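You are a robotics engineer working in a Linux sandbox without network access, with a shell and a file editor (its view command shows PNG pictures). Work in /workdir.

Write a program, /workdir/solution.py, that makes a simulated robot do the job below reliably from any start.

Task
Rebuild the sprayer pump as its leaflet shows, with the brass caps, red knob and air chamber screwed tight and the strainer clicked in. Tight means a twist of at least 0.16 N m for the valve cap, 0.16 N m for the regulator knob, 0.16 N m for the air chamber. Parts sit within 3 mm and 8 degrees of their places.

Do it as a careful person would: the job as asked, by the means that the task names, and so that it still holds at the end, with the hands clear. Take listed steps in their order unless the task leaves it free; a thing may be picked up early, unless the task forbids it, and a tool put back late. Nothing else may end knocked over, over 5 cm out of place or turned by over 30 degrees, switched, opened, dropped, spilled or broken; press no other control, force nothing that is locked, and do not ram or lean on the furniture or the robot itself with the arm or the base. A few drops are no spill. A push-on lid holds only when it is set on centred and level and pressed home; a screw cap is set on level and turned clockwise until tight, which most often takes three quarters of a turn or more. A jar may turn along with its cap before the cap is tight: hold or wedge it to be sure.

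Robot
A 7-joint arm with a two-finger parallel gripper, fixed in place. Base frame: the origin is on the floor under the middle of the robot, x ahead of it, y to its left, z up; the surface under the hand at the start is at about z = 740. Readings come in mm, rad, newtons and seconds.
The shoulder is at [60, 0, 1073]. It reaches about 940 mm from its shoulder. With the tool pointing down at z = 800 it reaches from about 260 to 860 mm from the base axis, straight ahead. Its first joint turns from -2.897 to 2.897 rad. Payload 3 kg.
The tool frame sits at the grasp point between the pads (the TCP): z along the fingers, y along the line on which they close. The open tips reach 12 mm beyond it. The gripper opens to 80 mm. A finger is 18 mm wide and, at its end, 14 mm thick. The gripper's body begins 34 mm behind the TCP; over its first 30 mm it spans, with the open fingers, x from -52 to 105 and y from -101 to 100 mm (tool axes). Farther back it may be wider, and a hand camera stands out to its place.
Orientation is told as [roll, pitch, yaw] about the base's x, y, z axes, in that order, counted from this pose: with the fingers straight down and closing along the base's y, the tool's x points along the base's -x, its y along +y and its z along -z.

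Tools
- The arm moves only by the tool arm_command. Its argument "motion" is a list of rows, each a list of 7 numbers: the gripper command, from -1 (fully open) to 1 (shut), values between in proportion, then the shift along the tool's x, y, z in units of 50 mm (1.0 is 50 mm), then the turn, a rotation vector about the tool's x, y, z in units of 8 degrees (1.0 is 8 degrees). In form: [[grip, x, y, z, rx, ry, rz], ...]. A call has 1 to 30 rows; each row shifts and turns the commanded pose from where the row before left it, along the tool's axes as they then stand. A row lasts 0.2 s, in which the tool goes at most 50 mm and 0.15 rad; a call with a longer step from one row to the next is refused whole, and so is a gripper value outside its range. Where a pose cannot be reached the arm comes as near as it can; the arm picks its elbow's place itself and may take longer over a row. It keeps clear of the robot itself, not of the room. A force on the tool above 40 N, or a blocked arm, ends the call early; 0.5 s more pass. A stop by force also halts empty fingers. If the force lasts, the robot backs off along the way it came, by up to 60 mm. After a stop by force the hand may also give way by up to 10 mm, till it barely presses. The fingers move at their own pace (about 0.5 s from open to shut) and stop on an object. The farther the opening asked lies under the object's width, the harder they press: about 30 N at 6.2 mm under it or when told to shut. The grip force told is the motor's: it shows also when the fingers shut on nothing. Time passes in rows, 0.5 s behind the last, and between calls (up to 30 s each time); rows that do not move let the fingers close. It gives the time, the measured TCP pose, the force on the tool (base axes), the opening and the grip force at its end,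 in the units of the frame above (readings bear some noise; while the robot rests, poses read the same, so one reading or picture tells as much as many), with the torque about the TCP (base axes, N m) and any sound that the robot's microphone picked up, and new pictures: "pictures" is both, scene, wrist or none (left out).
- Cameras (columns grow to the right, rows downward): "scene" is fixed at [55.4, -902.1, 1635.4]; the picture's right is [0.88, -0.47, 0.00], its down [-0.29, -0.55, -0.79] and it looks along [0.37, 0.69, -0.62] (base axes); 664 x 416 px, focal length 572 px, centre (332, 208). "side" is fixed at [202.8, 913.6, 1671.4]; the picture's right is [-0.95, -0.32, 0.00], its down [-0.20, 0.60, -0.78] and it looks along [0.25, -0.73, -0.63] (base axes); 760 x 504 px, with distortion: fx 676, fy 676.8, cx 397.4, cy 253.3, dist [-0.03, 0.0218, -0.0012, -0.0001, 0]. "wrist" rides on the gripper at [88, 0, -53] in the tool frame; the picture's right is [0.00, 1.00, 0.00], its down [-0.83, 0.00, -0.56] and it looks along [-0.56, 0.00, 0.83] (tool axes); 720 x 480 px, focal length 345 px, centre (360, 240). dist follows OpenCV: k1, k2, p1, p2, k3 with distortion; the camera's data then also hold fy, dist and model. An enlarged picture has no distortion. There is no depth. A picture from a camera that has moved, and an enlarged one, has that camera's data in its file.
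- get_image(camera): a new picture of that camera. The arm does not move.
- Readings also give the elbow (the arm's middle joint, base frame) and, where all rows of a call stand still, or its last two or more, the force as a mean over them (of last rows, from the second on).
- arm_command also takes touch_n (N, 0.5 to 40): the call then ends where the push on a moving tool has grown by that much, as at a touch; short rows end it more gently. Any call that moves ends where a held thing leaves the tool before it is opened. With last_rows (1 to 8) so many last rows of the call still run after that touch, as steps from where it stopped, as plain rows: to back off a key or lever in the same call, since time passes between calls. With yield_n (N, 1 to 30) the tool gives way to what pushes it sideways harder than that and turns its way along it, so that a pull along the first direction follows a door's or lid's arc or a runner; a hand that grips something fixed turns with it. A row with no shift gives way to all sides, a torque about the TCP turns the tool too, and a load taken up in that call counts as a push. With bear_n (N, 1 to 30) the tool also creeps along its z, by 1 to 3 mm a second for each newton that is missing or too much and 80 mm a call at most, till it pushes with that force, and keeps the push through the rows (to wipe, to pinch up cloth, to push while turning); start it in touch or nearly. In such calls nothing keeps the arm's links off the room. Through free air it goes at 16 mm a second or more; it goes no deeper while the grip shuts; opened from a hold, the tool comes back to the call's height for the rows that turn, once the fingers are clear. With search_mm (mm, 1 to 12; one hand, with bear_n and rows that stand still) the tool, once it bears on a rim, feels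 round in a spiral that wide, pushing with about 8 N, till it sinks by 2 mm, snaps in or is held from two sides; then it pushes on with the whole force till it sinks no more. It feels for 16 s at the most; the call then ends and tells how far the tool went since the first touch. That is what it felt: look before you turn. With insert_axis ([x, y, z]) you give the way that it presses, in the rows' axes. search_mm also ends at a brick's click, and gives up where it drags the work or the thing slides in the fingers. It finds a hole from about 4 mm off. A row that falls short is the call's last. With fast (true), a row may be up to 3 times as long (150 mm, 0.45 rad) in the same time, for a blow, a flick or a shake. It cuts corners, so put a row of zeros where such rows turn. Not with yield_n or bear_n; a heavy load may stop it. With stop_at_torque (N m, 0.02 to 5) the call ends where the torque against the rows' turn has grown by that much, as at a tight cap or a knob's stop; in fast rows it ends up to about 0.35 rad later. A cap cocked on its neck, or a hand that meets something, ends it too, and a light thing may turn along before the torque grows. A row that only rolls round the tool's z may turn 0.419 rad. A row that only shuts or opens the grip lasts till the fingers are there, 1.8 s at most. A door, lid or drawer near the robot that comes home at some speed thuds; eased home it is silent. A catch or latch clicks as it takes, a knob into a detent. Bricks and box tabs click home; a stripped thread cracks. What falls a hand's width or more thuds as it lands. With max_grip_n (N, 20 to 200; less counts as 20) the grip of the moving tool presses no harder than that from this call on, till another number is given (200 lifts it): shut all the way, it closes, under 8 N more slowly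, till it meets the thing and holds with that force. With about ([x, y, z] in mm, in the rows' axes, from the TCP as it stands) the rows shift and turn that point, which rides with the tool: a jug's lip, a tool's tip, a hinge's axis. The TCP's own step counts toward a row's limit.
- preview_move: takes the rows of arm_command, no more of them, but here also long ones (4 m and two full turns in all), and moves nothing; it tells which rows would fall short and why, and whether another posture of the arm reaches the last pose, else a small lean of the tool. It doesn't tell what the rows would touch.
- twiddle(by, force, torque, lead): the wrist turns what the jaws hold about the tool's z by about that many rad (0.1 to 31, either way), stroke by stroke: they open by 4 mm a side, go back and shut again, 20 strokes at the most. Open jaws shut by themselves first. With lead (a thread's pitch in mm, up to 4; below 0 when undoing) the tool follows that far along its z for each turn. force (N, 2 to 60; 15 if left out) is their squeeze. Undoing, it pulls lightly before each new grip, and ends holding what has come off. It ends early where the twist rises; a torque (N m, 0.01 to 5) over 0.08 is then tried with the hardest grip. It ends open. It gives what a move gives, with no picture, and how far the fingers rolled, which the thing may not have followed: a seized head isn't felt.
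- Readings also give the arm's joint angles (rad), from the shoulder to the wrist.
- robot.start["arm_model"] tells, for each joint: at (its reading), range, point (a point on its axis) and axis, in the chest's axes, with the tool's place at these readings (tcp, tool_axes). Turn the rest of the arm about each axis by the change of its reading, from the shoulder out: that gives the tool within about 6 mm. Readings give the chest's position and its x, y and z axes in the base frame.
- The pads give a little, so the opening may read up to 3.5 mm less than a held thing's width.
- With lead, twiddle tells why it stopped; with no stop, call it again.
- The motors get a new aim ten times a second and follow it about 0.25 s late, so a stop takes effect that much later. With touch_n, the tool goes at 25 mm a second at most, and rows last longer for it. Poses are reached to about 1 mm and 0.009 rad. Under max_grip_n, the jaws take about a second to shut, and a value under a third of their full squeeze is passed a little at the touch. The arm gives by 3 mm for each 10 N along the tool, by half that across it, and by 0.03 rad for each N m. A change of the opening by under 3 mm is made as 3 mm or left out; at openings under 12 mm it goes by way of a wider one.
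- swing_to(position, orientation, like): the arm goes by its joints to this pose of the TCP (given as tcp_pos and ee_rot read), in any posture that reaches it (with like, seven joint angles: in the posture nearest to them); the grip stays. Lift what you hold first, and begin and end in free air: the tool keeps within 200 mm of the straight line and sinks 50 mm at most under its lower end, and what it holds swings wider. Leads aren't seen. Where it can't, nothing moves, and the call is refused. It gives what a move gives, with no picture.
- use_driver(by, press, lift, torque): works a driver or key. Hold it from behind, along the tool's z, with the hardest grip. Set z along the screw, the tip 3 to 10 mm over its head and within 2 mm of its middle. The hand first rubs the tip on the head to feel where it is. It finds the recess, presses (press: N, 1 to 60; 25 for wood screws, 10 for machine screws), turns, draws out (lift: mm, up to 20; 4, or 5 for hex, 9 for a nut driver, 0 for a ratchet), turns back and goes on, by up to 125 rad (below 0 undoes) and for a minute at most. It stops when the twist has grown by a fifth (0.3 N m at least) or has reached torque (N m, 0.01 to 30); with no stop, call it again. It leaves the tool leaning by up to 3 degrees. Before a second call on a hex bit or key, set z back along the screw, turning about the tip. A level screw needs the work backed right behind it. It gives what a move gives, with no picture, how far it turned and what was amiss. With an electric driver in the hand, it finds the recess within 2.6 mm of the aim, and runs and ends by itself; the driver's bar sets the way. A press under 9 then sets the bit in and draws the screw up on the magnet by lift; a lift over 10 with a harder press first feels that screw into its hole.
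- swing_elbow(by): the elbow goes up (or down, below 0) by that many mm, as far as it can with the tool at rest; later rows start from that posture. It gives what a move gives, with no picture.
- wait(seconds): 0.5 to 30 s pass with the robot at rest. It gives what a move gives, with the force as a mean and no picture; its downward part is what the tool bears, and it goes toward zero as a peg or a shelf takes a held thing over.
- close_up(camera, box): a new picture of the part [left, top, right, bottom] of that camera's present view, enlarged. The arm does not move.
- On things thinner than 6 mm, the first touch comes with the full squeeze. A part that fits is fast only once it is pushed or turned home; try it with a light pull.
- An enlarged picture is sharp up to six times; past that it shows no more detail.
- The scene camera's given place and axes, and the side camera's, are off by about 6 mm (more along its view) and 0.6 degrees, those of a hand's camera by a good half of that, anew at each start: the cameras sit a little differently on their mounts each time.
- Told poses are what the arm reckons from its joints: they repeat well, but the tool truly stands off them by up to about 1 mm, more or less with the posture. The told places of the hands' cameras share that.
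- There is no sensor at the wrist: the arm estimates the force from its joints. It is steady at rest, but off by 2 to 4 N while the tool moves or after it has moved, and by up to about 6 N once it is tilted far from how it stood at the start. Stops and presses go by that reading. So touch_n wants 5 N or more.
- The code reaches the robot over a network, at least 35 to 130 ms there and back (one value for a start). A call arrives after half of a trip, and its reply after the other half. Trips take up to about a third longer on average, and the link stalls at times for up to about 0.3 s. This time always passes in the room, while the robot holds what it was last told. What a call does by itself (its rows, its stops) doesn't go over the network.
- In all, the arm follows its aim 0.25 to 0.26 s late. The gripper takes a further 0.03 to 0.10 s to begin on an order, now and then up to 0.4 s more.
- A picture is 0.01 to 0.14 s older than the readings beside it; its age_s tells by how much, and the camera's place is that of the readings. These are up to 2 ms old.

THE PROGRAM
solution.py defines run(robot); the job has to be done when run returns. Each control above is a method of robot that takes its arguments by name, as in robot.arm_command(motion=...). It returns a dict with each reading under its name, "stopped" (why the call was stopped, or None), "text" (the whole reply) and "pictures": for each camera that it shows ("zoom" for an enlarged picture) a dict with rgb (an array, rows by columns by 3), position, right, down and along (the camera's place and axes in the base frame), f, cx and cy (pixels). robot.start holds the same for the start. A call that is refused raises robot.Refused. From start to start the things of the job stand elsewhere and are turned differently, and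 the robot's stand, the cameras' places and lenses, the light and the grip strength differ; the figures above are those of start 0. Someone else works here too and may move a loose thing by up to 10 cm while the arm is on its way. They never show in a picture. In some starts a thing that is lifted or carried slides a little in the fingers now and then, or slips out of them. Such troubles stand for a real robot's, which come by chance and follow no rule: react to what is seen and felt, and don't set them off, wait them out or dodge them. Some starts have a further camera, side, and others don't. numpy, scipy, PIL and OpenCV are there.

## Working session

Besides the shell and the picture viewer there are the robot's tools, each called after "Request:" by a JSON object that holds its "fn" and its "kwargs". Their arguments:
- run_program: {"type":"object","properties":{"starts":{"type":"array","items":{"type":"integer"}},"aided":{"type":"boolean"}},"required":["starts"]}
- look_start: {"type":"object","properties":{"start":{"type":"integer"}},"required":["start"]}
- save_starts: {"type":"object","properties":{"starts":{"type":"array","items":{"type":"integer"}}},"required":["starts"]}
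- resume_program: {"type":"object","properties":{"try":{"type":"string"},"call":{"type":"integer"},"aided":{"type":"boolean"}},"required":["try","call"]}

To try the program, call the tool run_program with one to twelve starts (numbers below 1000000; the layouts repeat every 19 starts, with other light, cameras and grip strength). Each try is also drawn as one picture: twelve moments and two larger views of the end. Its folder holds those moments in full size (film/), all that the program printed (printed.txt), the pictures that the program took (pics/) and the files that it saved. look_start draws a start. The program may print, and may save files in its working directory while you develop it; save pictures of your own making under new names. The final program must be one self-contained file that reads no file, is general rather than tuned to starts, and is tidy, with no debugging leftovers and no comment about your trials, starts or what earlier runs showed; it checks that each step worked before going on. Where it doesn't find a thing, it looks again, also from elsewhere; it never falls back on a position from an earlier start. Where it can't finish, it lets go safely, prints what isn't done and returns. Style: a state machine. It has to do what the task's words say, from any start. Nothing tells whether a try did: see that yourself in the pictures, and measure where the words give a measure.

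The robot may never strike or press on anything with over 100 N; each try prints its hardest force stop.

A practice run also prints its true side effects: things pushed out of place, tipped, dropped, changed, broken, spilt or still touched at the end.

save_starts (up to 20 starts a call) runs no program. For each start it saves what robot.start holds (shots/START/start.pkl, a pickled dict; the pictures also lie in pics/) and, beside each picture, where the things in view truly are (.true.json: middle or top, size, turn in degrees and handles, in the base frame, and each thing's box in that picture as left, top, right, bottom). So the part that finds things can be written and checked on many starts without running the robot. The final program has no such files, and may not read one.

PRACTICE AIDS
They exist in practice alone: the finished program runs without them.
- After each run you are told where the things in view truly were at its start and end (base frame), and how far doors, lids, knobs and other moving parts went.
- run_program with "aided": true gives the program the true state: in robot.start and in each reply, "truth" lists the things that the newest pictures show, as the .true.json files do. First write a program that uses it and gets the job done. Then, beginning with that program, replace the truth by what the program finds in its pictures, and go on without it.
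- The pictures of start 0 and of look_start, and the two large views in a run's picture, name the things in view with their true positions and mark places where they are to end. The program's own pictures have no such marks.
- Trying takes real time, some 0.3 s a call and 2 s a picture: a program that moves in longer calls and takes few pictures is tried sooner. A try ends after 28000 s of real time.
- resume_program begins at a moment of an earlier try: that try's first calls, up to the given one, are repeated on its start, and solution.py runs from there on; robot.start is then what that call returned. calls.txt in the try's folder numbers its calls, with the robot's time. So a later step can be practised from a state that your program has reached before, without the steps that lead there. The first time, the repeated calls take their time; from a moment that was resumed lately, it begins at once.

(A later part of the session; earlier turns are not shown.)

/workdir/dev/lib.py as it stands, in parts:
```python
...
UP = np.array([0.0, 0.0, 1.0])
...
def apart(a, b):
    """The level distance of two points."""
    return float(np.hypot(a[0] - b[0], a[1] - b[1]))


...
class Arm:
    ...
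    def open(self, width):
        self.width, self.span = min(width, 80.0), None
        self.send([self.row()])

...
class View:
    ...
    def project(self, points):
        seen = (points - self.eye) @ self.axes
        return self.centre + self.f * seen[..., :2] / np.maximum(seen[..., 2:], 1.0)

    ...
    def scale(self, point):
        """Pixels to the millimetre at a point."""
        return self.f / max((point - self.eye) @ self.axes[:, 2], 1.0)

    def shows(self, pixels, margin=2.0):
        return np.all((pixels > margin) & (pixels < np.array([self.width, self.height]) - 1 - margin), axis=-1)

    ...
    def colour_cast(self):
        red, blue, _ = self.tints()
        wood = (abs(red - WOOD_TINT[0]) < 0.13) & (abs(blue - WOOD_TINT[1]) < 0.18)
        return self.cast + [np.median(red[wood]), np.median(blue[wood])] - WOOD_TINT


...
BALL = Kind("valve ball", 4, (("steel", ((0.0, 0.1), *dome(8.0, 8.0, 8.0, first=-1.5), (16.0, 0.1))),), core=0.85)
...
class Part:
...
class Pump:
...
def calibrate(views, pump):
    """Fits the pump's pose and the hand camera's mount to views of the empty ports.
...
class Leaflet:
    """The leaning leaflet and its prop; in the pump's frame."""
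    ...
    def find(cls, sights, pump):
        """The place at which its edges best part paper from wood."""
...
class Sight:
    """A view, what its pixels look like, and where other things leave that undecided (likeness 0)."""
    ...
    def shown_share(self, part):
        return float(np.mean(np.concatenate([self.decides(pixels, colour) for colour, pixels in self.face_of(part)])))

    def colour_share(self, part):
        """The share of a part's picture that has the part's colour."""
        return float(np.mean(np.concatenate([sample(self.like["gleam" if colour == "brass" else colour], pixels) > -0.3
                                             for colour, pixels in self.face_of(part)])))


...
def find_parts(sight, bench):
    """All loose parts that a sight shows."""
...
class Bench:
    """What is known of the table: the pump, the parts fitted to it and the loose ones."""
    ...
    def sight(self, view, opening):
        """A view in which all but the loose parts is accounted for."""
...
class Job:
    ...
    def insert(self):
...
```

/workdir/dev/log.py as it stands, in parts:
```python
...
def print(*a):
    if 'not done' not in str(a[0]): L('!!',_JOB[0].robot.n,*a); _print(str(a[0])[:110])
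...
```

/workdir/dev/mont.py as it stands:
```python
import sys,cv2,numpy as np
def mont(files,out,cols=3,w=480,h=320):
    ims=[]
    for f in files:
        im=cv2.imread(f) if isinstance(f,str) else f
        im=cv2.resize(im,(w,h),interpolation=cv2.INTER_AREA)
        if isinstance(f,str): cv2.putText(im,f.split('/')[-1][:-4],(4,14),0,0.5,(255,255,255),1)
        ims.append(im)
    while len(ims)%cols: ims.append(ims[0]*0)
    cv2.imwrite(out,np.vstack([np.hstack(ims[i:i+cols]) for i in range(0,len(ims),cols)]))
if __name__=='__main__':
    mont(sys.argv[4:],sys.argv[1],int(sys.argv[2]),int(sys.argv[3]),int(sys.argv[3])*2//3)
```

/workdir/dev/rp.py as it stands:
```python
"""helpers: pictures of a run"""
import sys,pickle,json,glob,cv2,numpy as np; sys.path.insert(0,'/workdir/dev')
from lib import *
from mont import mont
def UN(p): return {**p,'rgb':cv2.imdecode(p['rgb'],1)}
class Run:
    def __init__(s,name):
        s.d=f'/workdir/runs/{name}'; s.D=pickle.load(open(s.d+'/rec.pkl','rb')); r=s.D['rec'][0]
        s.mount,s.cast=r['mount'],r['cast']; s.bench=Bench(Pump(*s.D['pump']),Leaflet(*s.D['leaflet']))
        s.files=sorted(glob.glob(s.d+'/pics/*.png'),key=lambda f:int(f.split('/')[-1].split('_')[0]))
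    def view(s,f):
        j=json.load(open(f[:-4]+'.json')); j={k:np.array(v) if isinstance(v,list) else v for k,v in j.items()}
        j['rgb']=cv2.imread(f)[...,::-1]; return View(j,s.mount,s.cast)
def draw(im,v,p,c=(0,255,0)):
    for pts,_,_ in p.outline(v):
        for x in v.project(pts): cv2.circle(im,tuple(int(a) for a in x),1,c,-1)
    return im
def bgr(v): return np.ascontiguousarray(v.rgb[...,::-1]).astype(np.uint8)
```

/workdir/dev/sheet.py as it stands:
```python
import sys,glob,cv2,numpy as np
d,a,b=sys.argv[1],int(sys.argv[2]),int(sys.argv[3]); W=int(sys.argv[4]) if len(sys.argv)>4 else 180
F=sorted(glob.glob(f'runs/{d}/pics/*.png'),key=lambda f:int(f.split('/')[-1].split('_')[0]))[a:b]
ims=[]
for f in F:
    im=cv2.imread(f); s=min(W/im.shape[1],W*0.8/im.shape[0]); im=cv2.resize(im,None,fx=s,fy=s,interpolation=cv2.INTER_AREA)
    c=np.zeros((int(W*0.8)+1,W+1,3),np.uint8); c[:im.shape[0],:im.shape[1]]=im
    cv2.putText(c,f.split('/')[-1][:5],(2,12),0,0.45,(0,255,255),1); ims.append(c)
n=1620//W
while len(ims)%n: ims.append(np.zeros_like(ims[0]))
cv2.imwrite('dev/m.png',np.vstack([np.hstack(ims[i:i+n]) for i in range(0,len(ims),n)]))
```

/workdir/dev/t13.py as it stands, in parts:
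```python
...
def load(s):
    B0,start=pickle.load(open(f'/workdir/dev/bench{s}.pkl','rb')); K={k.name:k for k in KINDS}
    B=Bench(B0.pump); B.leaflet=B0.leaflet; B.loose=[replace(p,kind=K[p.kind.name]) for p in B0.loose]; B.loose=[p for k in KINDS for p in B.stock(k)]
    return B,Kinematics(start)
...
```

Request:
{"fn": "run_program", "kwargs": {"starts": [137,138,139,140,141,142,143,144,145,146,147,148]}}

```text
start 137: the program ran to its end; ended at 1748 s after 910 calls; force stops 0; side effects: none; picture: runs/072_start137/film.png
truly, at the start (base frame, mm): valve seat middle [595.0, -37.0, 744.0], turned -49.0 degrees; valve ball middle [819.0, -16.0, 748.0], turned 63.0 degrees; valve seat middle [552.0, -248.0, 744.0], turned -45.0 degrees; valve ball middle [628.0, -91.0, 748.0], turned -73.0 degrees; valve seat middle [632.0, 124.0, 744.0], turned 114.0 degrees; valve ball middle [734.0, -271.0, 754.0], turned -8.0 degrees; valve seat middle [779.0, 38.0, 744.0], turned -40.0 degrees; valve ball middle [635.0, 68.0, 748.0], turned 60.0 degrees; valve cage middle [813.0, -59.0, 751.0], turned 107.0 degrees; valve cage middle [833.0, -115.0, 751.0], turned 138.0 degrees; valve cage middle [484.0, -165.0, 751.0], turned 58.0 degrees; regulator plunger middle [835.0, 71.0, 754.0], turned -50.0 degrees; regulator spring middle [769.0, 106.0, 751.0], turned 62.0 degrees; sealing ring middle [732.0, -333.0, 757.0], turned -87.0 degrees; valve cap middle [808.0, -337.0, 751.0], turned -64.0 degrees; valve cap middle [651.0, -360.0, 751.0], turned -5.0 degrees
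truly, at the end (base frame, mm): valve seat middle [681.0, -224.0, 766.0], turned -61.0 degrees; valve ball middle [680.0, -160.0, 776.0], turned 55.0 degrees; valve seat middle [680.0, -160.0, 766.0], turned -42.0 degrees; valve ball middle [681.0, -224.0, 776.0], turned -80.0 degrees; valve seat middle [748.0, -88.0, 766.0], turned 118.0 degrees; valve ball middle [748.0, -88.0, 776.0], turned -13.0 degrees; valve seat middle [680.0, -96.0, 766.0], turned -25.0 degrees; valve ball middle [680.0, -96.0, 776.0], turned 59.0 degrees; valve cage middle [680.0, -96.0, 782.0], turned 102.0 degrees; valve cage middle [680.0, -160.0, 782.0], turned 131.0 degrees; valve cage middle [680.0, -224.0, 782.0], turned 60.0 degrees; regulator plunger middle [748.0, -89.0, 798.0], turned -43.0 degrees; regulator spring middle [747.0, -90.0, 805.0], turned 56.0 degrees; sealing ring middle [748.0, -160.0, 777.0], turned -87.0 degrees; valve cap middle [680.0, -224.0, 786.0], turned -69.0 degrees; valve cap middle [680.0, -160.0, 786.0], turned -8.0 degrees

start 138: the program ran to its end; ended at 754 s after 464 calls; force stops 0; side effects: none; picture: runs/072_start138/film.png
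truly, at the start (base frame, mm): valve seat middle [780.0, -282.0, 744.0], turned -59.0 degrees; valve ball middle [763.0, 67.0, 748.0], turned 72.0 degrees; valve seat middle [723.0, 21.0, 744.0], turned 82.0 degrees; valve ball middle [606.0, 179.0, 748.0], turned 167.0 degrees; valve seat middle [568.0, -332.0, 744.0], turned 83.0 degrees; valve ball middle [779.0, -102.0, 748.0], turned -4.0 degrees; valve seat middle [539.0, -108.0, 744.0], turned -130.0 degrees; valve ball middle [735.0, -360.0, 748.0], turned -168.0 degrees; valve cage middle [803.0, 179.0, 751.0], turned -177.0 degrees; valve cage middle [793.0, -230.0, 751.0], turned 64.0 degrees; valve cage middle [863.0, 76.0, 751.0], turned 132.0 degrees; regulator plunger middle [785.0, -161.0, 754.0], turned 134.0 degrees; regulator spring middle [931.0, 146.0, 751.0], turned 134.0 degrees; sealing ring middle [680.0, -385.0, 757.0], turned -90.0 degrees; valve cap middle [455.0, -397.0, 751.0], turned -150.0 degrees; valve cap middle [477.0, -230.0, 751.0], turned 87.0 degrees
truly, at the end (base frame, mm): valve seat middle [630.0, -210.0, 766.0], turned -59.0 degrees; valve ball middle [763.0, 67.0, 748.0], turned 72.0 degrees; valve seat middle [630.0, -146.0, 766.0], turned 76.0 degrees; valve ball middle [606.0, 179.0, 748.0], turned 167.0 degrees; valve seat middle [698.0, -138.0, 766.0], turned 83.0 degrees; valve ball middle [779.0, -102.0, 748.0], turned -4.0 degrees; valve seat middle [630.0, -274.0, 766.0], turned -132.0 degrees; valve ball middle [735.0, -360.0, 748.0], turned -168.0 degrees; valve cage middle [803.0, 179.0, 751.0], turned -177.0 degrees; valve cage middle [793.0, -230.0, 751.0], turned 64.0 degrees; valve cage middle [863.0, 76.0, 751.0], turned 132.0 degrees; regulator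 plunger middle [785.0, -161.0, 754.0], turned 134.0 degrees; regulator spring middle [931.0, 146.0, 751.0], turned 134.0 degrees; sealing ring middle [680.0, -385.0, 757.0], turned -90.0 degrees; valve cap middle [455.0, -397.0, 751.0], turned -150.0 degrees; valve cap middle [477.0, -230.0, 751.0], turned 87.0 degrees
examine: it found no way there; nothing moved
recover: it found no way there; nothing moved
recover: it found no way there; nothing moved
recover: it found no way there; nothing moved
recover: it found no way there; nothing moved
recover: it found no way there; nothing moved
recover: it found no way there; nothing moved
recover: it found no way there; nothing moved
recover: it found no way there; nothing moved
choose: no valve ball is in sight
the valve ball is not at its port
choose: no valve ball is in sight
the valve ball is not at its port
the valve ball is not where it was
not done: the valve ball at the valve 1 port
not done: the valve ball at the valve 2 port
not done: the valve ball at the valve 3 port
not done: the valve ball at the regulator port
not done: the valve cage at the valve 1 port
not done: the valve cage at the valve 2 port
not done: the valve cage at the valve 3 port
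not done: the valve cap at the valve 1 port
not done: the valve cap at the valve 2 port
not done: the valve cap at the valve 3 port
not done: the regulator plunger at the regulator port
not done: the regulator spring at the regulator port
not done: the regulator knob at the regulator port
not done: the strainer at the inlet port
not done: the sealing ring at the chamber port
not done: the air chamber at the chamber port

start 139: the program ran to its end; ended at 1775 s after 932 calls; force stops 0; side effects: none; picture: runs/072_start139/film.png
truly, at the start (base frame, mm): valve seat middle [466.0, -15.0, 744.0], turned 67.0 degrees; valve ball middle [607.0, 329.0, 748.0], turned -178.0 degrees; valve seat middle [773.0, 280.0, 744.0], turned -51.0 degrees; valve ball middle [527.0, 303.0, 748.0], turned -34.0 degrees; valve seat middle [708.0, 152.0, 744.0], turned -54.0 degrees; valve ball middle [820.0, 38.0, 748.0], turned 91.0 degrees; valve seat middle [497.0, 208.0, 744.0], turned 74.0 degrees; valve ball middle [800.0, -12.0, 748.0], turned 14.0 degrees; valve cage middle [526.0, -27.0, 751.0], turned -85.0 degrees; valve cage middle [787.0, 194.0, 751.0], turned 73.0 degrees; valve cage middle [630.0, 383.0, 751.0], turned 147.0 degrees; regulator plunger middle [746.0, -87.0, 754.0], turned 171.0 degrees; regulator spring middle [772.0, 90.0, 751.0], turned 73.0 degrees; sealing ring middle [680.0, -185.0, 757.0], turned -90.0 degrees; valve cap middle [740.0, -248.0, 751.0], turned -161.0 degrees; valve cap middle [691.0, -342.0, 751.0], turned 166.0 degrees
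truly, at the end (base frame, mm): valve seat middle [630.0, 54.0, 766.0], turned 59.0 degrees; valve ball middle [630.0, -10.0, 776.0], turned -177.0 degrees; valve seat middle [630.0, -74.0, 766.0], turned -63.0 degrees; valve seat middle [698.0, 62.0, 766.0], turned -63.0 degrees; valve ball middle [698.0, 62.0, 776.0], turned 97.0 degrees; valve ball middle [630.0, -74.0, 776.0], turned 63.0 degrees; valve cage middle [630.0, -74.0, 782.0], turned -79.0 degrees; valve cage middle [630.0, 54.0, 782.0], turned 73.0 degrees; valve cage middle [630.0, -10.0, 782.0], turned 141.0 degrees; regulator plunger middle [699.0, 62.0, 798.0], turned 160.0 degrees; regulator spring middle [699.0, 63.0, 805.0], turned 81.0 degrees; sealing ring middle [698.0, -9.0, 777.0], turned -83.0 degrees; valve cap middle [630.0, -10.0, 786.0], turned -161.0 degrees; valve cap middle [630.0, 54.0, 786.0], turned 174.0 degrees; valve cap middle [630.0, -74.0, 786.0], turned 32.0 degrees; regulator knob middle [698.0, 62.0, 802.0], turned 72.0 degrees

start 140: the program ran to its end; ended at 2130 s after 1135 calls; force stops 0; side effects: none; picture: runs/072_start140/film.png
truly, at the start (base frame, mm): valve seat middle [550.0, 258.0, 744.0], turned 143.0 degrees; valve ball middle [450.0, 373.0, 748.0], turned -177.0 degrees; valve seat middle [527.0, 318.0, 744.0], turned -115.0 degrees; valve ball middle [392.0, 791.0, 748.0], turned 3.0 degrees; valve seat middle [318.0, 543.0, 744.0], turned 101.0 degrees; valve ball middle [736.0, 445.0, 748.0], turned 49.0 degrees; valve seat middle [414.0, 706.0, 744.0], turned -43.0 degrees; valve ball middle [406.0, 754.0, 748.0], turned 26.0 degrees; valve cage middle [631.0, 529.0, 751.0], turned 25.0 degrees; valve cage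 middle [685.0, 484.0, 751.0], turned -69.0 degrees; valve cage middle [369.0, 405.0, 751.0], turned -179.0 degrees; regulator plunger middle [464.0, 438.0, 754.0], turned -118.0 degrees; regulator spring middle [472.0, 691.0, 751.0], turned 179.0 degrees; sealing ring middle [718.0, 315.0, 757.0], turned -45.0 degrees; valve cap middle [592.0, 152.0, 751.0], turned -139.0 degrees; valve cap middle [907.0, 220.0, 751.0], turned 135.0 degrees
truly, at the end (base frame, mm): valve seat middle [604.0, 358.0, 766.0], turned 138.0 degrees; valve ball middle [513.0, 448.0, 776.0], turned -178.0 degrees; valve seat middle [559.0, 403.0, 766.0], turned -93.0 degrees; valve ball middle [556.0, 502.0, 776.0], turned -14.0 degrees; valve seat middle [513.0, 448.0, 766.0], turned 101.0 degrees; valve ball middle [559.0, 403.0, 776.0], turned 65.0 degrees; valve seat middle [556.0, 502.0, 766.0], turned -73.0 degrees; valve ball middle [604.0, 358.0, 776.0], turned 8.0 degrees; valve cage middle [559.0, 403.0, 782.0], turned 20.0 degrees; valve cage middle [604.0, 358.0, 782.0], turned -67.0 degrees; valve cage middle [513.0, 448.0, 782.0], turned 174.0 degrees; regulator plunger middle [557.0, 502.0, 798.0], turned -119.0 degrees; regulator spring middle [557.0, 503.0, 805.0], turned 156.0 degrees; sealing ring middle [607.0, 451.0, 777.0], turned -41.0 degrees; valve cap middle [513.0, 448.0, 786.0], turned -141.0 degrees; valve cap middle [604.0, 358.0, 786.0], turned 134.0 degrees
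insert: the part has slipped out of the fingers
insert: the part has slipped out of the fingers

start 141: the program ran to its end; ended at 2108 s after 1096 calls; force stops 0; side effects: none; picture: runs/072_start141/film.png
truly, at the start (base frame, mm): valve seat middle [575.0, 302.0, 744.0], turned 104.0 degrees; valve ball middle [511.0, -45.0, 748.0], turned 85.0 degrees; valve seat middle [696.0, 333.0, 744.0], turned -82.0 degrees; valve ball middle [539.0, 23.0, 748.0], turned 8.0 degrees; valve seat middle [543.0, 85.0, 744.0], turned 33.0 degrees; valve ball middle [712.0, 228.0, 748.0], turned 95.0 degrees; valve seat middle [505.0, 315.0, 744.0], turned -68.0 degrees; valve ball middle [538.0, 130.0, 748.0], turned 11.0 degrees; valve cage middle [590.0, 181.0, 751.0], turned -85.0 degrees; valve cage middle [401.0, 241.0, 751.0], turned 20.0 degrees; valve cage middle [738.0, 151.0, 751.0], turned 20.0 degrees; regulator plunger middle [504.0, 215.0, 754.0], turned -74.0 degrees; regulator spring middle [874.0, 210.0, 751.0], turned -172.0 degrees; sealing ring middle [680.0, -235.0, 757.0], turned -90.0 degrees; valve cap middle [776.0, 81.0, 751.0], turned 49.0 degrees; valve cap middle [606.0, -289.0, 751.0], turned -112.0 degrees
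truly, at the end (base frame, mm): valve seat middle [630.0, 4.0, 766.0], turned 109.0 degrees; valve ball middle [630.0, -60.0, 776.0], turned 97.0 degrees; valve seat middle [630.0, -60.0, 766.0], turned -83.0 degrees; valve ball middle [630.0, 4.0, 776.0], turned 1.0 degrees; valve seat middle [698.0, 12.0, 766.0], turned 31.0 degrees; valve ball middle [630.0, -124.0, 776.0], turned -153.0 degrees; valve seat middle [630.0, -124.0, 766.0], turned -55.0 degrees; valve ball middle [698.0, 12.0, 776.0], turned 33.0 degrees; valve cage middle [630.0, 4.0, 782.0], turned -93.0 degrees; valve cage middle [630.0, -124.0, 782.0], turned 12.0 degrees; valve cage middle [630.0, -60.0, 782.0], turned 11.0 degrees; regulator plunger middle [698.0, 13.0, 798.0], turned -79.0 degrees; regulator spring middle [697.0, 13.0, 805.0], turned 163.0 degrees; sealing ring middle [667.0, -35.0, 767.0], turned -74.0 degrees; valve cap middle [630.0, 4.0, 786.0], turned 44.0 degrees; valve cap middle [630.0, -60.0, 786.0], turned -120.0 degrees
insert: the part has slipped out of the fingers
the sealing ring is not home
the fingers hold no sealing ring
the fingers hold no sealing ring
the fingers hold no sealing ring
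choose: no sealing ring is in sight
the sealing ring is not home
the fingers hold no sealing ring
the fingers hold no sealing ring
the fingers hold no sealing ring
choose: no sealing ring is in sight
the sealing ring is not home
the fingers hold no sealing ring
the fingers hold no sealing ring
the fingers hold no sealing ring
not done: the sealing ring at the chamber port
not done: the air chamber at the chamber port

start 142: the program ran to its end; ended at 1745 s after 901 calls; force stops 0; side effects: none; picture: runs/072_start142/film.png
truly, at the start (base frame, mm): valve seat middle [517.0, 48.0, 744.0], turned 36.0 degrees; valve ball middle [600.0, 219.0, 748.0], turned -32.0 degrees; valve seat middle [777.0, 178.0, 744.0], turned -72.0 degrees; valve ball middle [688.0, 200.0, 748.0], turned 124.0 degrees; valve seat middle [700.0, 185.0, 744.0], turned 165.0 degrees; valve ball middle [562.0, -100.0, 748.0], turned 2.0 degrees; valve seat middle [482.0, -120.0, 744.0], turned -73.0 degrees; valve ball middle [764.0, -12.0, 748.0], turned -3.0 degrees; valve cage middle [637.0, 281.0, 751.0], turned -172.0 degrees; valve cage middle [566.0, 50.0, 751.0], turned 14.0 degrees; valve cage middle [736.0, 114.0, 751.0], turned -85.0 degrees; regulator plunger middle [563.0, -34.0, 754.0], turned -175.0 degrees; regulator spring middle [710.0, 241.0, 751.0], turned -6.0 degrees; sealing ring middle [680.0, -285.0, 757.0], turned -90.0 degrees; valve cap middle [767.0, -191.0, 751.0], turned 101.0 degrees; valve cap middle [583.0, -276.0, 751.0], turned 117.0 degrees
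truly, at the end (base frame, mm): valve seat middle [630.0, -174.0, 766.0], turned 39.0 degrees; valve ball middle [630.0, -174.0, 776.0], turned -28.0 degrees; valve seat middle [630.0, -110.0, 766.0], turned -85.0 degrees; valve ball middle [630.0, -46.0, 776.0], turned 125.0 degrees; valve seat middle [698.0, -38.0, 766.0], turned 167.0 degrees; valve ball middle [630.0, -110.0, 776.0], turned 7.0 degrees; valve seat middle [630.0, -46.0, 766.0], turned -73.0 degrees; valve ball middle [698.0, -38.0, 776.0], turned -14.0 degrees; valve cage middle [630.0, -45.0, 782.0], turned -173.0 degrees; valve cage middle [630.0, -110.0, 782.0], turned 8.0 degrees; valve cage middle [630.0, -174.0, 782.0], turned -81.0 degrees; regulator plunger middle [697.0, -37.0, 798.0], turned -171.0 degrees; regulator spring middle [697.0, -38.0, 805.0], turned -10.0 degrees; sealing ring middle [698.0, -109.0, 777.0], turned -81.0 degrees; valve cap middle [630.0, -46.0, 786.0], turned 104.0 degrees; valve cap middle [630.0, -110.0, 786.0], turned 134.0 degrees
the valve seat seems to have been moved
the valve seat is not where it was

start 143: the program ran to its end; ended at 1784 s after 941 calls; force stops 1, the hardest at 40 N; side effects: none; picture: runs/072_start143/film.png
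truly, at the start (base frame, mm): valve seat middle [576.0, -104.0, 744.0], turned 134.0 degrees; valve ball middle [602.0, 264.0, 748.0], turned 155.0 degrees; valve seat middle [775.0, 399.0, 744.0], turned 8.0 degrees; valve ball middle [725.0, 399.0, 748.0], turned 130.0 degrees; valve seat middle [746.0, 29.0, 744.0], turned 107.0 degrees; valve ball middle [447.0, 100.0, 748.0], turned 162.0 degrees; valve seat middle [419.0, 221.0, 744.0], turned -169.0 degrees; valve ball middle [496.0, 229.0, 748.0], turned 174.0 degrees; valve cage middle [542.0, 360.0, 751.0], turned -151.0 degrees; valve cage middle [528.0, 167.0, 751.0], turned -71.0 degrees; valve cage middle [432.0, 296.0, 751.0], turned -74.0 degrees; regulator plunger middle [731.0, 315.0, 754.0], turned -87.0 degrees; regulator spring middle [489.0, 102.0, 751.0], turned 85.0 degrees; sealing ring middle [680.0, -135.0, 757.0], turned -90.0 degrees; valve cap middle [565.0, 53.0, 751.0], turned 172.0 degrees; valve cap middle [494.0, -71.0, 751.0], turned 98.0 degrees
truly, at the end (base frame, mm): valve seat middle [630.0, 40.0, 766.0], turned 128.0 degrees; valve ball middle [630.0, 104.0, 776.0], turned 123.0 degrees; valve seat middle [698.0, 111.0, 766.0], turned 0.0 degrees; valve ball middle [630.0, 40.0, 776.0], turned 122.0 degrees; valve seat middle [630.0, -24.0, 766.0], turned 81.0 degrees; valve ball middle [630.0, -24.0, 776.0], turned -66.0 degrees; valve seat middle [630.0, 104.0, 766.0], turned -177.0 degrees; valve ball middle [698.0, 111.0, 776.0], turned 170.0 degrees; valve cage middle [630.0, -24.0, 782.0], turned -150.0 degrees; valve cage middle [630.0, 104.0, 782.0], turned -70.0 degrees; valve cage middle [630.0, 40.0, 782.0], turned -79.0 degrees; regulator plunger middle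 [698.0, 113.0, 798.0], turned -78.0 degrees; regulator spring middle [698.0, 113.0, 805.0], turned 81.0 degrees; sealing ring middle [698.0, 40.0, 777.0], turned -83.0 degrees; valve cap middle [630.0, 104.0, 786.0], turned 177.0 degrees; valve cap middle [630.0, -24.0, 786.0], turned 76.0 degrees
the valve seat is not home

start 144: the program ran to its end; ended at 1922 s after 1034 calls; force stops 0; side effects: none; picture: runs/072_start144/film.png
truly, at the start (base frame, mm): valve seat middle [903.0, 147.0, 744.0], turned -120.0 degrees; valve ball middle [506.0, -162.0, 748.0], turned -151.0 degrees; valve seat middle [766.0, -244.0, 744.0], turned -132.0 degrees; valve ball middle [725.0, -84.0, 748.0], turned -117.0 degrees; valve seat middle [721.0, 182.0, 744.0], turned 31.0 degrees; valve ball middle [461.0, -73.0, 748.0], turned 160.0 degrees; valve seat middle [779.0, 88.0, 744.0], turned -112.0 degrees; valve ball middle [674.0, -48.0, 748.0], turned -90.0 degrees; valve cage middle [734.0, -4.0, 751.0], turned -24.0 degrees; valve cage middle [496.0, 128.0, 751.0], turned -52.0 degrees; valve cage middle [467.0, -121.0, 751.0], turned -31.0 degrees; regulator plunger middle [585.0, 160.0, 754.0], turned -144.0 degrees; regulator spring middle [709.0, 111.0, 751.0], turned 35.0 degrees; sealing ring middle [680.0, -385.0, 757.0], turned -90.0 degrees; valve cap middle [582.0, -482.0, 751.0], turned -118.0 degrees; valve cap middle [749.0, -493.0, 751.0], turned -143.0 degrees
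truly, at the end (base frame, mm): valve seat middle [699.0, -137.0, 766.0], turned -91.0 degrees; valve ball middle [630.0, -146.0, 776.0], turned -164.0 degrees; valve seat middle [630.0, -210.0, 766.0], turned -123.0 degrees; valve ball middle [630.0, -210.0, 776.0], turned 145.0 degrees; valve seat middle [630.0, -274.0, 766.0], turned 24.0 degrees; valve ball middle [630.0, -274.0, 776.0], turned 180.0 degrees; valve seat middle [630.0, -146.0, 766.0], turned -114.0 degrees; valve ball middle [699.0, -137.0, 776.0], turned -81.0 degrees; valve cage middle [630.0, -146.0, 782.0], turned -28.0 degrees; valve cage middle [630.0, -274.0, 782.0], turned -68.0 degrees; valve cage middle [630.0, -210.0, 782.0], turned -34.0 degrees; regulator plunger middle [698.0, -138.0, 798.0], turned -142.0 degrees; regulator spring middle [697.0, -139.0, 805.0], turned 25.0 degrees; sealing ring middle [698.0, -210.0, 777.0], turned -86.0 degrees; valve cap middle [630.0, -146.0, 786.0], turned -108.0 degrees; valve cap middle [630.0, -274.0, 786.0], turned -162.0 degrees
insert: the valve cage does not go in
insert: the part has slipped out of the fingers
the strainer is not where it was

start 145: the program ran to its end; ended at 1668 s after 919 calls; force stops 0; side effects: none; picture: runs/072_start145/film.png
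truly, at the start (base frame, mm): valve seat middle [584.0, 111.0, 744.0], turned 57.0 degrees; valve ball middle [597.0, 209.0, 748.0], turned 127.0 degrees; valve seat middle [594.0, 460.0, 744.0], turned 70.0 degrees; valve ball middle [492.0, 342.0, 748.0], turned -88.0 degrees; valve seat middle [578.0, 391.0, 744.0], turned 144.0 degrees; valve ball middle [539.0, 411.0, 748.0], turned 99.0 degrees; valve seat middle [642.0, 460.0, 744.0], turned 83.0 degrees; valve ball middle [495.0, 381.0, 748.0], turned -155.0 degrees; valve cage middle [580.0, 283.0, 751.0], turned -131.0 degrees; valve cage middle [778.0, 257.0, 751.0], turned -148.0 degrees; valve cage middle [760.0, 44.0, 751.0], turned 120.0 degrees; regulator plunger middle [776.0, 206.0, 754.0], turned -75.0 degrees; regulator spring middle [665.0, 213.0, 751.0], turned 15.0 degrees; sealing ring middle [680.0, -85.0, 757.0], turned -90.0 degrees; valve cap middle [669.0, -283.0, 751.0], turned -75.0 degrees; valve cap middle [525.0, 77.0, 751.0], turned -23.0 degrees
truly, at the end (base frame, mm): valve seat middle [698.0, 162.0, 766.0], turned 51.0 degrees; valve ball middle [698.0, 162.0, 776.0], turned -163.0 degrees; valve seat middle [630.0, 154.0, 766.0], turned 64.0 degrees; valve ball middle [630.0, 90.0, 776.0], turned -108.0 degrees; valve seat middle [630.0, 90.0, 766.0], turned 151.0 degrees; valve ball middle [630.0, 154.0, 776.0], turned 111.0 degrees; valve seat middle [630.0, 26.0, 766.0], turned 76.0 degrees; valve ball middle [630.0, 26.0, 776.0], turned -171.0 degrees; valve cage middle [630.0, 154.0, 782.0], turned -131.0 degrees; valve cage middle [631.0, 90.0, 782.0], turned -149.0 degrees; valve cage middle [631.0, 26.0, 782.0], turned 118.0 degrees; regulator plunger middle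 [699.0, 162.0, 798.0], turned -80.0 degrees; regulator spring middle [699.0, 162.0, 805.0], turned 10.0 degrees; sealing ring middle [698.0, 90.0, 777.0], turned -78.0 degrees; valve cap middle [630.0, 90.0, 786.0], turned -80.0 degrees; valve cap middle [630.0, 154.0, 786.0], turned -27.0 degrees
the valve cage seems to have been moved
the valve cage is not where it was

start 146: the program ran to its end; ended at 2057 s after 1042 calls; force stops 0; side effects: none; picture: runs/072_start146/film.png
truly, at the start (base frame, mm): valve seat middle [537.0, -218.0, 744.0], turned -120.0 degrees; valve ball middle [777.0, -370.0, 748.0], turned 141.0 degrees; valve seat middle [394.0, -409.0, 744.0], turned -113.0 degrees; valve ball middle [583.0, -127.0, 748.0], turned 42.0 degrees; valve seat middle [687.0, -368.0, 744.0], turned -95.0 degrees; valve ball middle [619.0, -490.0, 748.0], turned -168.0 degrees; valve seat middle [343.0, -248.0, 744.0], turned -180.0 degrees; valve ball middle [591.0, -387.0, 748.0], turned 104.0 degrees; valve cage middle [469.0, -610.0, 751.0], turned 104.0 degrees; valve cage middle [702.0, -153.0, 751.0], turned 167.0 degrees; valve cage middle [651.0, -449.0, 751.0], turned -7.0 degrees; regulator plunger middle [574.0, -503.0, 754.0], turned 128.0 degrees; regulator spring middle [715.0, -418.0, 751.0], turned 127.0 degrees; sealing ring middle [350.0, -612.0, 757.0], turned -135.0 degrees; valve cap middle [331.0, -357.0, 751.0], turned -178.0 degrees; valve cap middle [263.0, -490.0, 751.0], turned -95.0 degrees
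truly, at the end (base frame, mm): valve seat middle [393.0, -498.0, 766.0], turned -124.0 degrees; valve ball middle [538.0, -450.0, 776.0], turned 166.0 degrees; valve seat middle [538.0, -450.0, 766.0], turned -118.0 degrees; valve ball middle [483.0, -407.0, 776.0], turned 5.0 degrees; valve seat middle [483.0, -407.0, 766.0], turned -96.0 degrees; valve ball middle [438.0, -453.0, 776.0], turned -160.0 degrees; valve seat middle [438.0, -453.0, 766.0], turned -178.0 degrees; valve ball middle [393.0, -498.0, 776.0], turned 101.0 degrees; valve cage middle [394.0, -498.0, 782.0], turned 104.0 degrees; valve cage middle [439.0, -452.0, 782.0], turned 160.0 degrees; valve cage middle [483.0, -408.0, 782.0], turned -14.0 degrees; regulator plunger middle [537.0, -449.0, 798.0], turned 125.0 degrees; regulator spring middle [537.0, -449.0, 805.0], turned 125.0 degrees; sealing ring middle [487.0, -500.0, 777.0], turned -130.0 degrees; valve cap middle [484.0, -407.0, 786.0], turned -179.0 degrees; valve cap middle [438.0, -453.0, 786.0], turned -107.0 degrees
the strainer is not where it was
the strainer is not where it was
the sealing ring seems to have been moved

start 147: the program ran to its end; ended at 2353 s after 1238 calls; force stops 4, the hardest at 48 N; side effects: none; picture: runs/072_start147/film.png
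truly, at the start (base frame, mm): valve seat middle [702.0, 326.0, 744.0], turned 23.0 degrees; valve ball middle [752.0, 413.0, 748.0], turned -99.0 degrees; valve seat middle [511.0, 199.0, 744.0], turned 79.0 degrees; valve ball middle [579.0, 96.0, 748.0], turned -35.0 degrees; valve seat middle [846.0, 317.0, 744.0], turned 66.0 degrees; valve ball middle [507.0, 379.0, 748.0], turned -69.0 degrees; valve seat middle [474.0, 440.0, 744.0], turned 154.0 degrees; valve ball middle [786.0, -14.0, 748.0], turned -166.0 degrees; valve cage middle [756.0, 309.0, 751.0], turned -124.0 degrees; valve cage middle [805.0, 349.0, 751.0], turned -93.0 degrees; valve cage middle [557.0, 172.0, 751.0], turned 179.0 degrees; regulator plunger middle [514.0, 10.0, 754.0], turned -58.0 degrees; regulator spring middle [754.0, 99.0, 751.0], turned 86.0 degrees; sealing ring middle [680.0, -135.0, 757.0], turned -90.0 degrees; valve cap middle [744.0, 190.0, 751.0], turned -175.0 degrees; valve cap middle [624.0, -286.0, 751.0], turned -57.0 degrees
truly, at the end (base frame, mm): valve seat middle [630.0, 40.0, 766.0], turned -39.0 degrees; valve ball middle [698.0, 112.0, 776.0], turned 132.0 degrees; valve seat middle [630.0, 105.0, 766.0], turned 77.0 degrees; valve ball middle [630.0, -23.0, 776.0], turned -37.0 degrees; valve seat middle [698.0, 112.0, 766.0], turned 49.0 degrees; valve ball middle [630.0, 105.0, 776.0], turned -86.0 degrees; valve seat middle [630.0, -23.0, 766.0], turned 143.0 degrees; valve ball middle [630.0, 40.0, 776.0], turned 172.0 degrees; valve cage middle [630.0, 40.0, 782.0], turned -124.0 degrees; valve cage middle [630.0, -24.0, 782.0], turned -110.0 degrees; valve cage middle [630.0, 105.0, 782.0], turned -180.0 degrees; regulator plunger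 middle [698.0, 113.0, 798.0], turned -63.0 degrees; regulator spring middle [698.0, 114.0, 805.0], turned 87.0 degrees; sealing ring middle [698.0, 39.0, 777.0], turned -81.0 degrees; valve cap middle [630.0, 104.0, 786.0], turned -178.0 degrees; valve cap middle [630.0, -24.0, 786.0], turned -64.0 degrees
the valve seat is not home
the valve seat is not home
the valve seat is not home
the valve seat is not home
the fingers hold no valve seat
screw: stopped in row 3: the force on the tool passed its limit at 42 N (the readings are from after the stop); the commanded pose is now the measured one
recover: stopped in row 3: the force on the tool passed its limit at 47 N (the readings are from after the stop); the commanded pose is now the measured one
recover: stopped in row 3: the force on the tool passed its limit at 48 N (the readings are from after the stop); the commanded pose is now the measured one
the regulator knob is not home
the regulator knob is not where it was
choose: no regulator knob is in sight
the regulator knob is not home

start 148: the program ran to its end; ended at 1650 s after 900 calls; force stops 0; side effects: none; picture: runs/072_start148/film.png
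truly, at the start (base frame, mm): valve seat middle [621.0, -277.0, 744.0], turned -56.0 degrees; valve ball middle [552.0, 115.0, 748.0], turned 169.0 degrees; valve seat middle [512.0, 161.0, 744.0], turned -114.0 degrees; valve ball middle [742.0, 57.0, 748.0], turned -86.0 degrees; valve seat middle [737.0, 211.0, 744.0], turned -71.0 degrees; valve ball middle [596.0, 200.0, 748.0], turned 60.0 degrees; valve seat middle [538.0, 314.0, 744.0], turned 32.0 degrees; valve ball middle [820.0, -50.0, 748.0], turned -114.0 degrees; valve cage middle [587.0, 251.0, 751.0], turned -132.0 degrees; valve cage middle [407.0, 137.0, 751.0], turned 88.0 degrees; valve cage middle [535.0, -24.0, 751.0], turned -25.0 degrees; regulator plunger middle [557.0, 96.0, 754.0], turned 56.0 degrees; regulator spring middle [716.0, 331.0, 751.0], turned -144.0 degrees; sealing ring middle [680.0, -235.0, 757.0], turned -90.0 degrees; valve cap middle [504.0, -131.0, 751.0], turned -163.0 degrees; valve cap middle [784.0, -293.0, 751.0], turned 12.0 degrees
truly, at the end (base frame, mm): valve seat middle [698.0, 12.0, 766.0], turned -49.0 degrees; valve ball middle [630.0, -60.0, 776.0], turned 168.0 degrees; valve seat middle [630.0, -60.0, 766.0], turned -107.0 degrees; valve ball middle [630.0, -124.0, 776.0], turned -69.0 degrees; valve seat middle [629.0, 4.0, 766.0], turned -89.0 degrees; valve ball middle [629.0, 4.0, 776.0], turned 64.0 degrees; valve seat middle [630.0, -124.0, 766.0], turned 11.0 degrees; valve ball middle [698.0, 12.0, 776.0], turned 129.0 degrees; valve cage middle [630.0, 4.0, 782.0], turned -136.0 degrees; valve cage middle [630.0, -60.0, 782.0], turned 80.0 degrees; valve cage middle [630.0, -125.0, 782.0], turned -24.0 degrees; regulator plunger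 middle [699.0, 11.0, 798.0], turned 60.0 degrees; regulator spring middle [699.0, 11.0, 805.0], turned -150.0 degrees; sealing ring middle [698.0, -59.0, 777.0], turned -86.0 degrees; valve cap middle [630.0, -124.0, 786.0], turned -179.0 degrees; valve cap middle [630.0, 4.0, 786.0], turned 15.0 degrees
```

```bash
cd /workdir; python - <<'E'
L=[l.split() for l in open('runs/072_start138/calls.txt')]
print(' '.join(f"{l[0]}:{l[3][:2]}" for l in L[150:260]))
E
grep -v -E "arm_command$|swing_to$|get_image$|close_up$" runs/072_start138/calls.txt | head; python dev/sheet.py 072_start138 30 66
```

```text
151:ar 152:ar 153:ar 154:ar 155:cl 156:ar 157:ar 158:ge 159:cl 160:ar 161:ar 162:cl 163:ar 164:ar 165:ar 166:ar 167:ar 168:ar 169:ar 170:ar 171:ar 172:cl 173:ar 174:ar 175:ar 176:ar 177:ar 178:ar 179:ar 180:ar 181:ar 182:ar 183:ar 184:ar 185:ar 186:cl 187:ar 188:ar 189:sw 190:ge 191:cl 192:ar 193:ar 194:ge 195:ar 196:ge 197:ar 198:ge 199:ar 200:ar 201:ge 202:ar 203:ge 204:ar 205:ge 206:ar 207:ar 208:ge 209:ar 210:ge 211:ar 212:ge 213:ar 214:ge 215:ar 216:ge 217:ar 218:ge 219:ar 220:ge 221:ar 222:ge 223:ar 224:ar 225:ge 226:ar 227:ge 228:ar 229:ge 230:ar 231:ar 232:sw 233:ge 234:cl 235:ar 236:ar 237:ge 238:ar 239:ge 240:ar 241:ge 242:ar 243:ar 244:ge 245:ar 246:ge 247:ar 248:ge 249:ar 250:ar 251:ge 252:ar 253:ge 254:ar 255:ge 256:ar 257:ge 258:ar 259:ge 260:ar
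```

View /workdir/runs/072_start138/film.png

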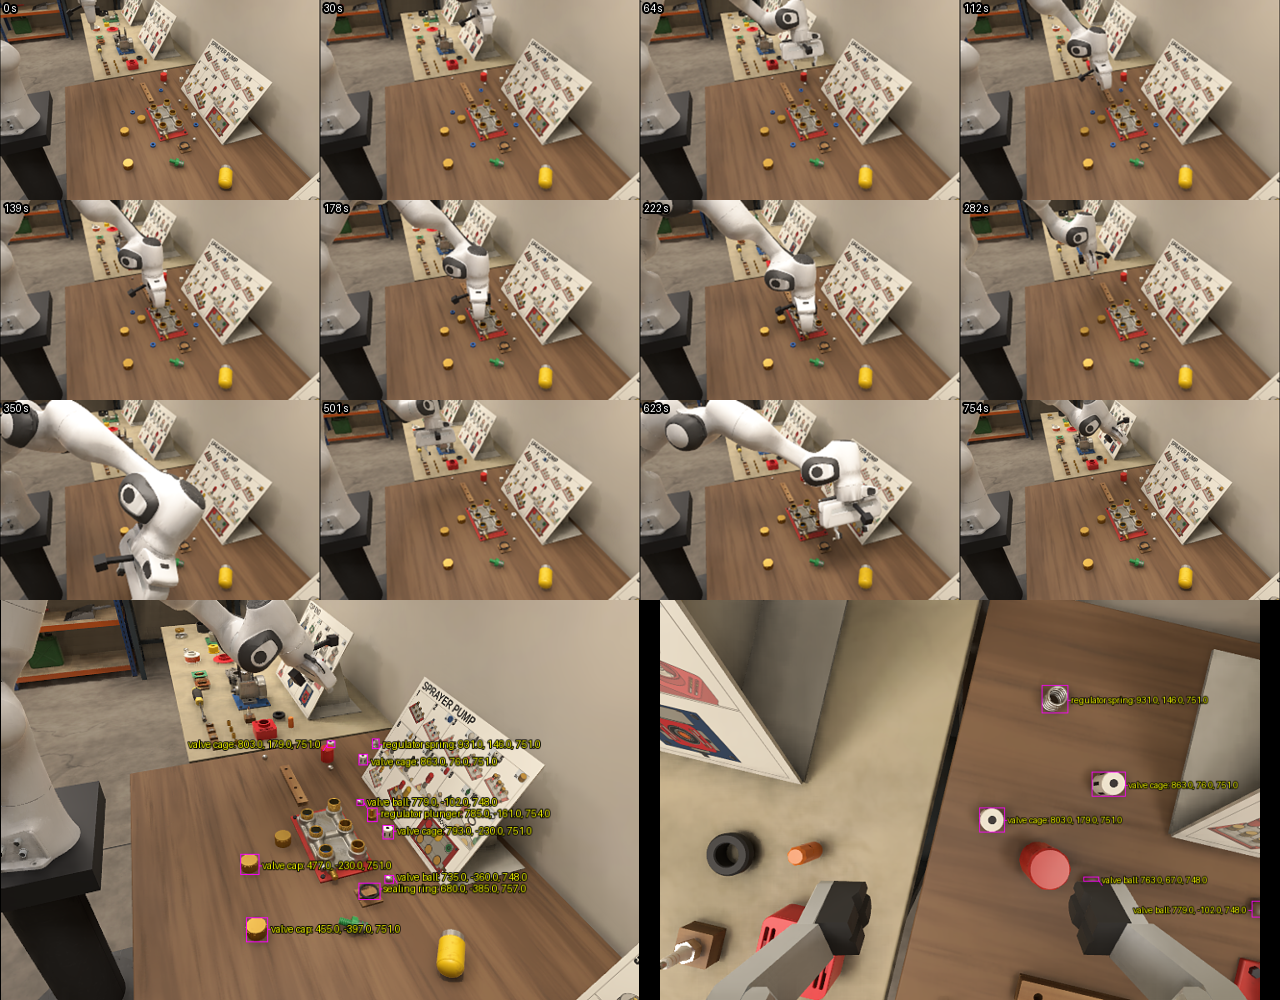

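View /workdir/dev/m.png

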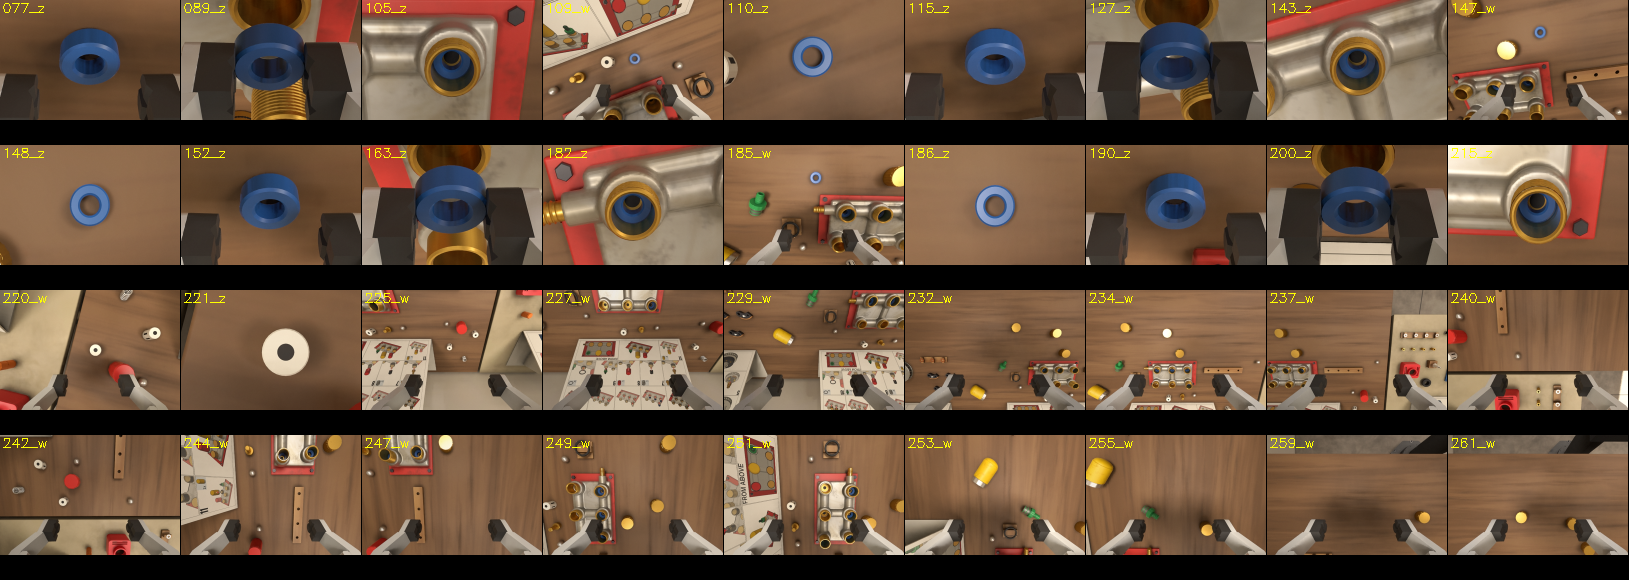

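```bash
cd /workdir && cat >> dev/rp.py <<'E'
class Clean(Run):
    """a run without rec.pkl: calibration is redone from its pictures"""
    def __init__(s,name):
        import os
        s.d=f'/workdir/runs/{name}'; s.files=sorted(glob.glob(s.d+'/pics/*.png'),key=lambda f:int(f.split('/')[-1].split('_')[0]))
        own=[f for f in s.files if '/000_' not in f]; s.table=own[8:14]
        if not os.path.exists(s.d+'/cal.pkl'):
            s.mount,s.cast=np.zeros(6),np.zeros(2); V=[s.view(s.d+f'/pics/000_{c}.png') for c in ('wrist','scene')]
            _,pump=max(map(spot_pump,V),key=lambda f:f[0]); s.cast=V[0].colour_cast()
            pump,s.mount,agree=calibrate([s.view(f) for f in own[0:8:2]],pump)
            lf=Leaflet.find([Sight(s.view(f),80.0) for f in s.table[:3]],pump)
            pickle.dump((s.mount,s.cast,(pump.origin,pump.heading),(lf.foot,lf.turn)),open(s.d+'/cal.pkl','wb'))
        s.mount,s.cast,p,l=pickle.load(open(s.d+'/cal.pkl','rb')); s.bench=Bench(Pump(*p),Leaflet(*l))
E
cat > dev/t60.py <<'E'
import sys; sys.path.insert(0,'dev')
from rp import *
r=Clean('072_start138'); b=r.bench; print(b.pump.origin,b.pump.heading,r.mount.round(3),r.cast.round(3),b.leaflet)
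balls=np.array([(763,67,748),(606,179,748),(779,-102,748),(735,-360,748.)]); ims=[]
for f in r.table+[f for f in r.files if 'wrist' in f and 239<int(f.split('/')[-1][:3])<256]:
    v=r.view(f); S=b.sight(v,80.0); P=find_parts(S,b); o=[]
    for c in balls:
        if not v.shows(v.project(c),16): continue
        p=Part(BALL,c,UP); q=[q for q in P if apart(q.centre,c)<12]
        o.append(f"{c[:2]} s{v.scale(c):.1f} sh{S.shown_share(p):.1f} co{S.colour_share(p):.2f} "+(f"{q[0].kind.name} {q[0].match:.2f}" if q else '-'))
        x,y=v.project(c).astype(int); cut=lambda a:cv2.resize(a[y-15:y+15,x-15:x+15],(120,120),interpolation=cv2.INTER_NEAREST)
        ims.append(np.vstack([cut(bgr(v)),cut(cv2.cvtColor(((S.like['steel']+1)*127).astype(np.uint8),cv2.COLOR_GRAY2BGR))]))
    print(f[-13:],' | '.join(o))
cv2.imwrite('dev/m.png',np.hstack(ims[:14]))
E
timeout 500 python dev/t60.py
```

```text
[ 663.06148814 -210.75133981  740.10161636] -0.0006068997383868714 [-4.209e+00  1.726e+00  8.890e-01  1.000e-03  1.000e-03  1.000e-03] [-0.098  0.022] Leaflet(foot=array([166.7,   2.3,   0. ]), turn=np.float64(-0.0056))
024_wrist.png [763.  67.] s1.1 sh1.0 co0.46 - | [ 779. -102.] s1.0 sh1.0 co0.34 -
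026_wrist.png [763.  67.] s1.1 sh1.0 co0.27 - | [ 779. -102.] s1.0 sh1.0 co0.34 - | [ 735. -360.] s1.1 sh1.0 co0.38 -
029_wrist.png [ 779. -102.] s0.9 sh1.0 co0.18 - | [ 735. -360.] s1.0 sh1.0 co0.47 -
032_wrist.png [ 779. -102.] s0.8 sh0.0 co0.19 - | [ 735. -360.] s0.8 sh1.0 co0.36 -
035_wrist.png [763.  67.] s0.8 sh0.0 co0.00 - | [606. 179.] s0.9 sh1.0 co0.25 - | [ 779. -102.] s0.8 sh1.0 co0.18 - | [ 735. -360.] s0.8 sh0.0 co0.00 -
037_wrist.png [763.  67.] s0.8 sh1.0 co0.35 - | [606. 179.] s0.9 sh1.0 co0.66 - | [ 779. -102.] s0.8 sh0.0 co0.29 -
240_wrist.png [763.  67.] s1.4 sh1.0 co0.19 - | [606. 179.] s1.3 sh1.0 co0.66 -
242_wrist.png [763.  67.] s1.4 sh1.0 co0.44 - | [606. 179.] s1.3 sh1.0 co0.50 -
244_wrist.png [763.  67.] s1.3 sh1.0 co0.33 - | [ 779. -102.] s1.4 sh1.0 co0.32 -
247_wrist.png [763.  67.] s1.3 sh1.0 co0.16 - | [ 779. -102.] s1.4 sh1.0 co0.21 -
249_wrist.png [ 779. -102.] s1.2 sh0.0 co0.18 - | [ 735. -360.] s1.4 sh1.0 co0.27 -
251_wrist.png [ 779. -102.] s1.3 sh1.0 co0.13 - | [ 735. -360.] s1.4 sh1.0 co0.46 -
253_wrist.png [ 735. -360.] s1.3 sh1.0 co0.26 -
255_wrist.png [ 735. -360.] s1.3 sh0.0 co1.00 -
```

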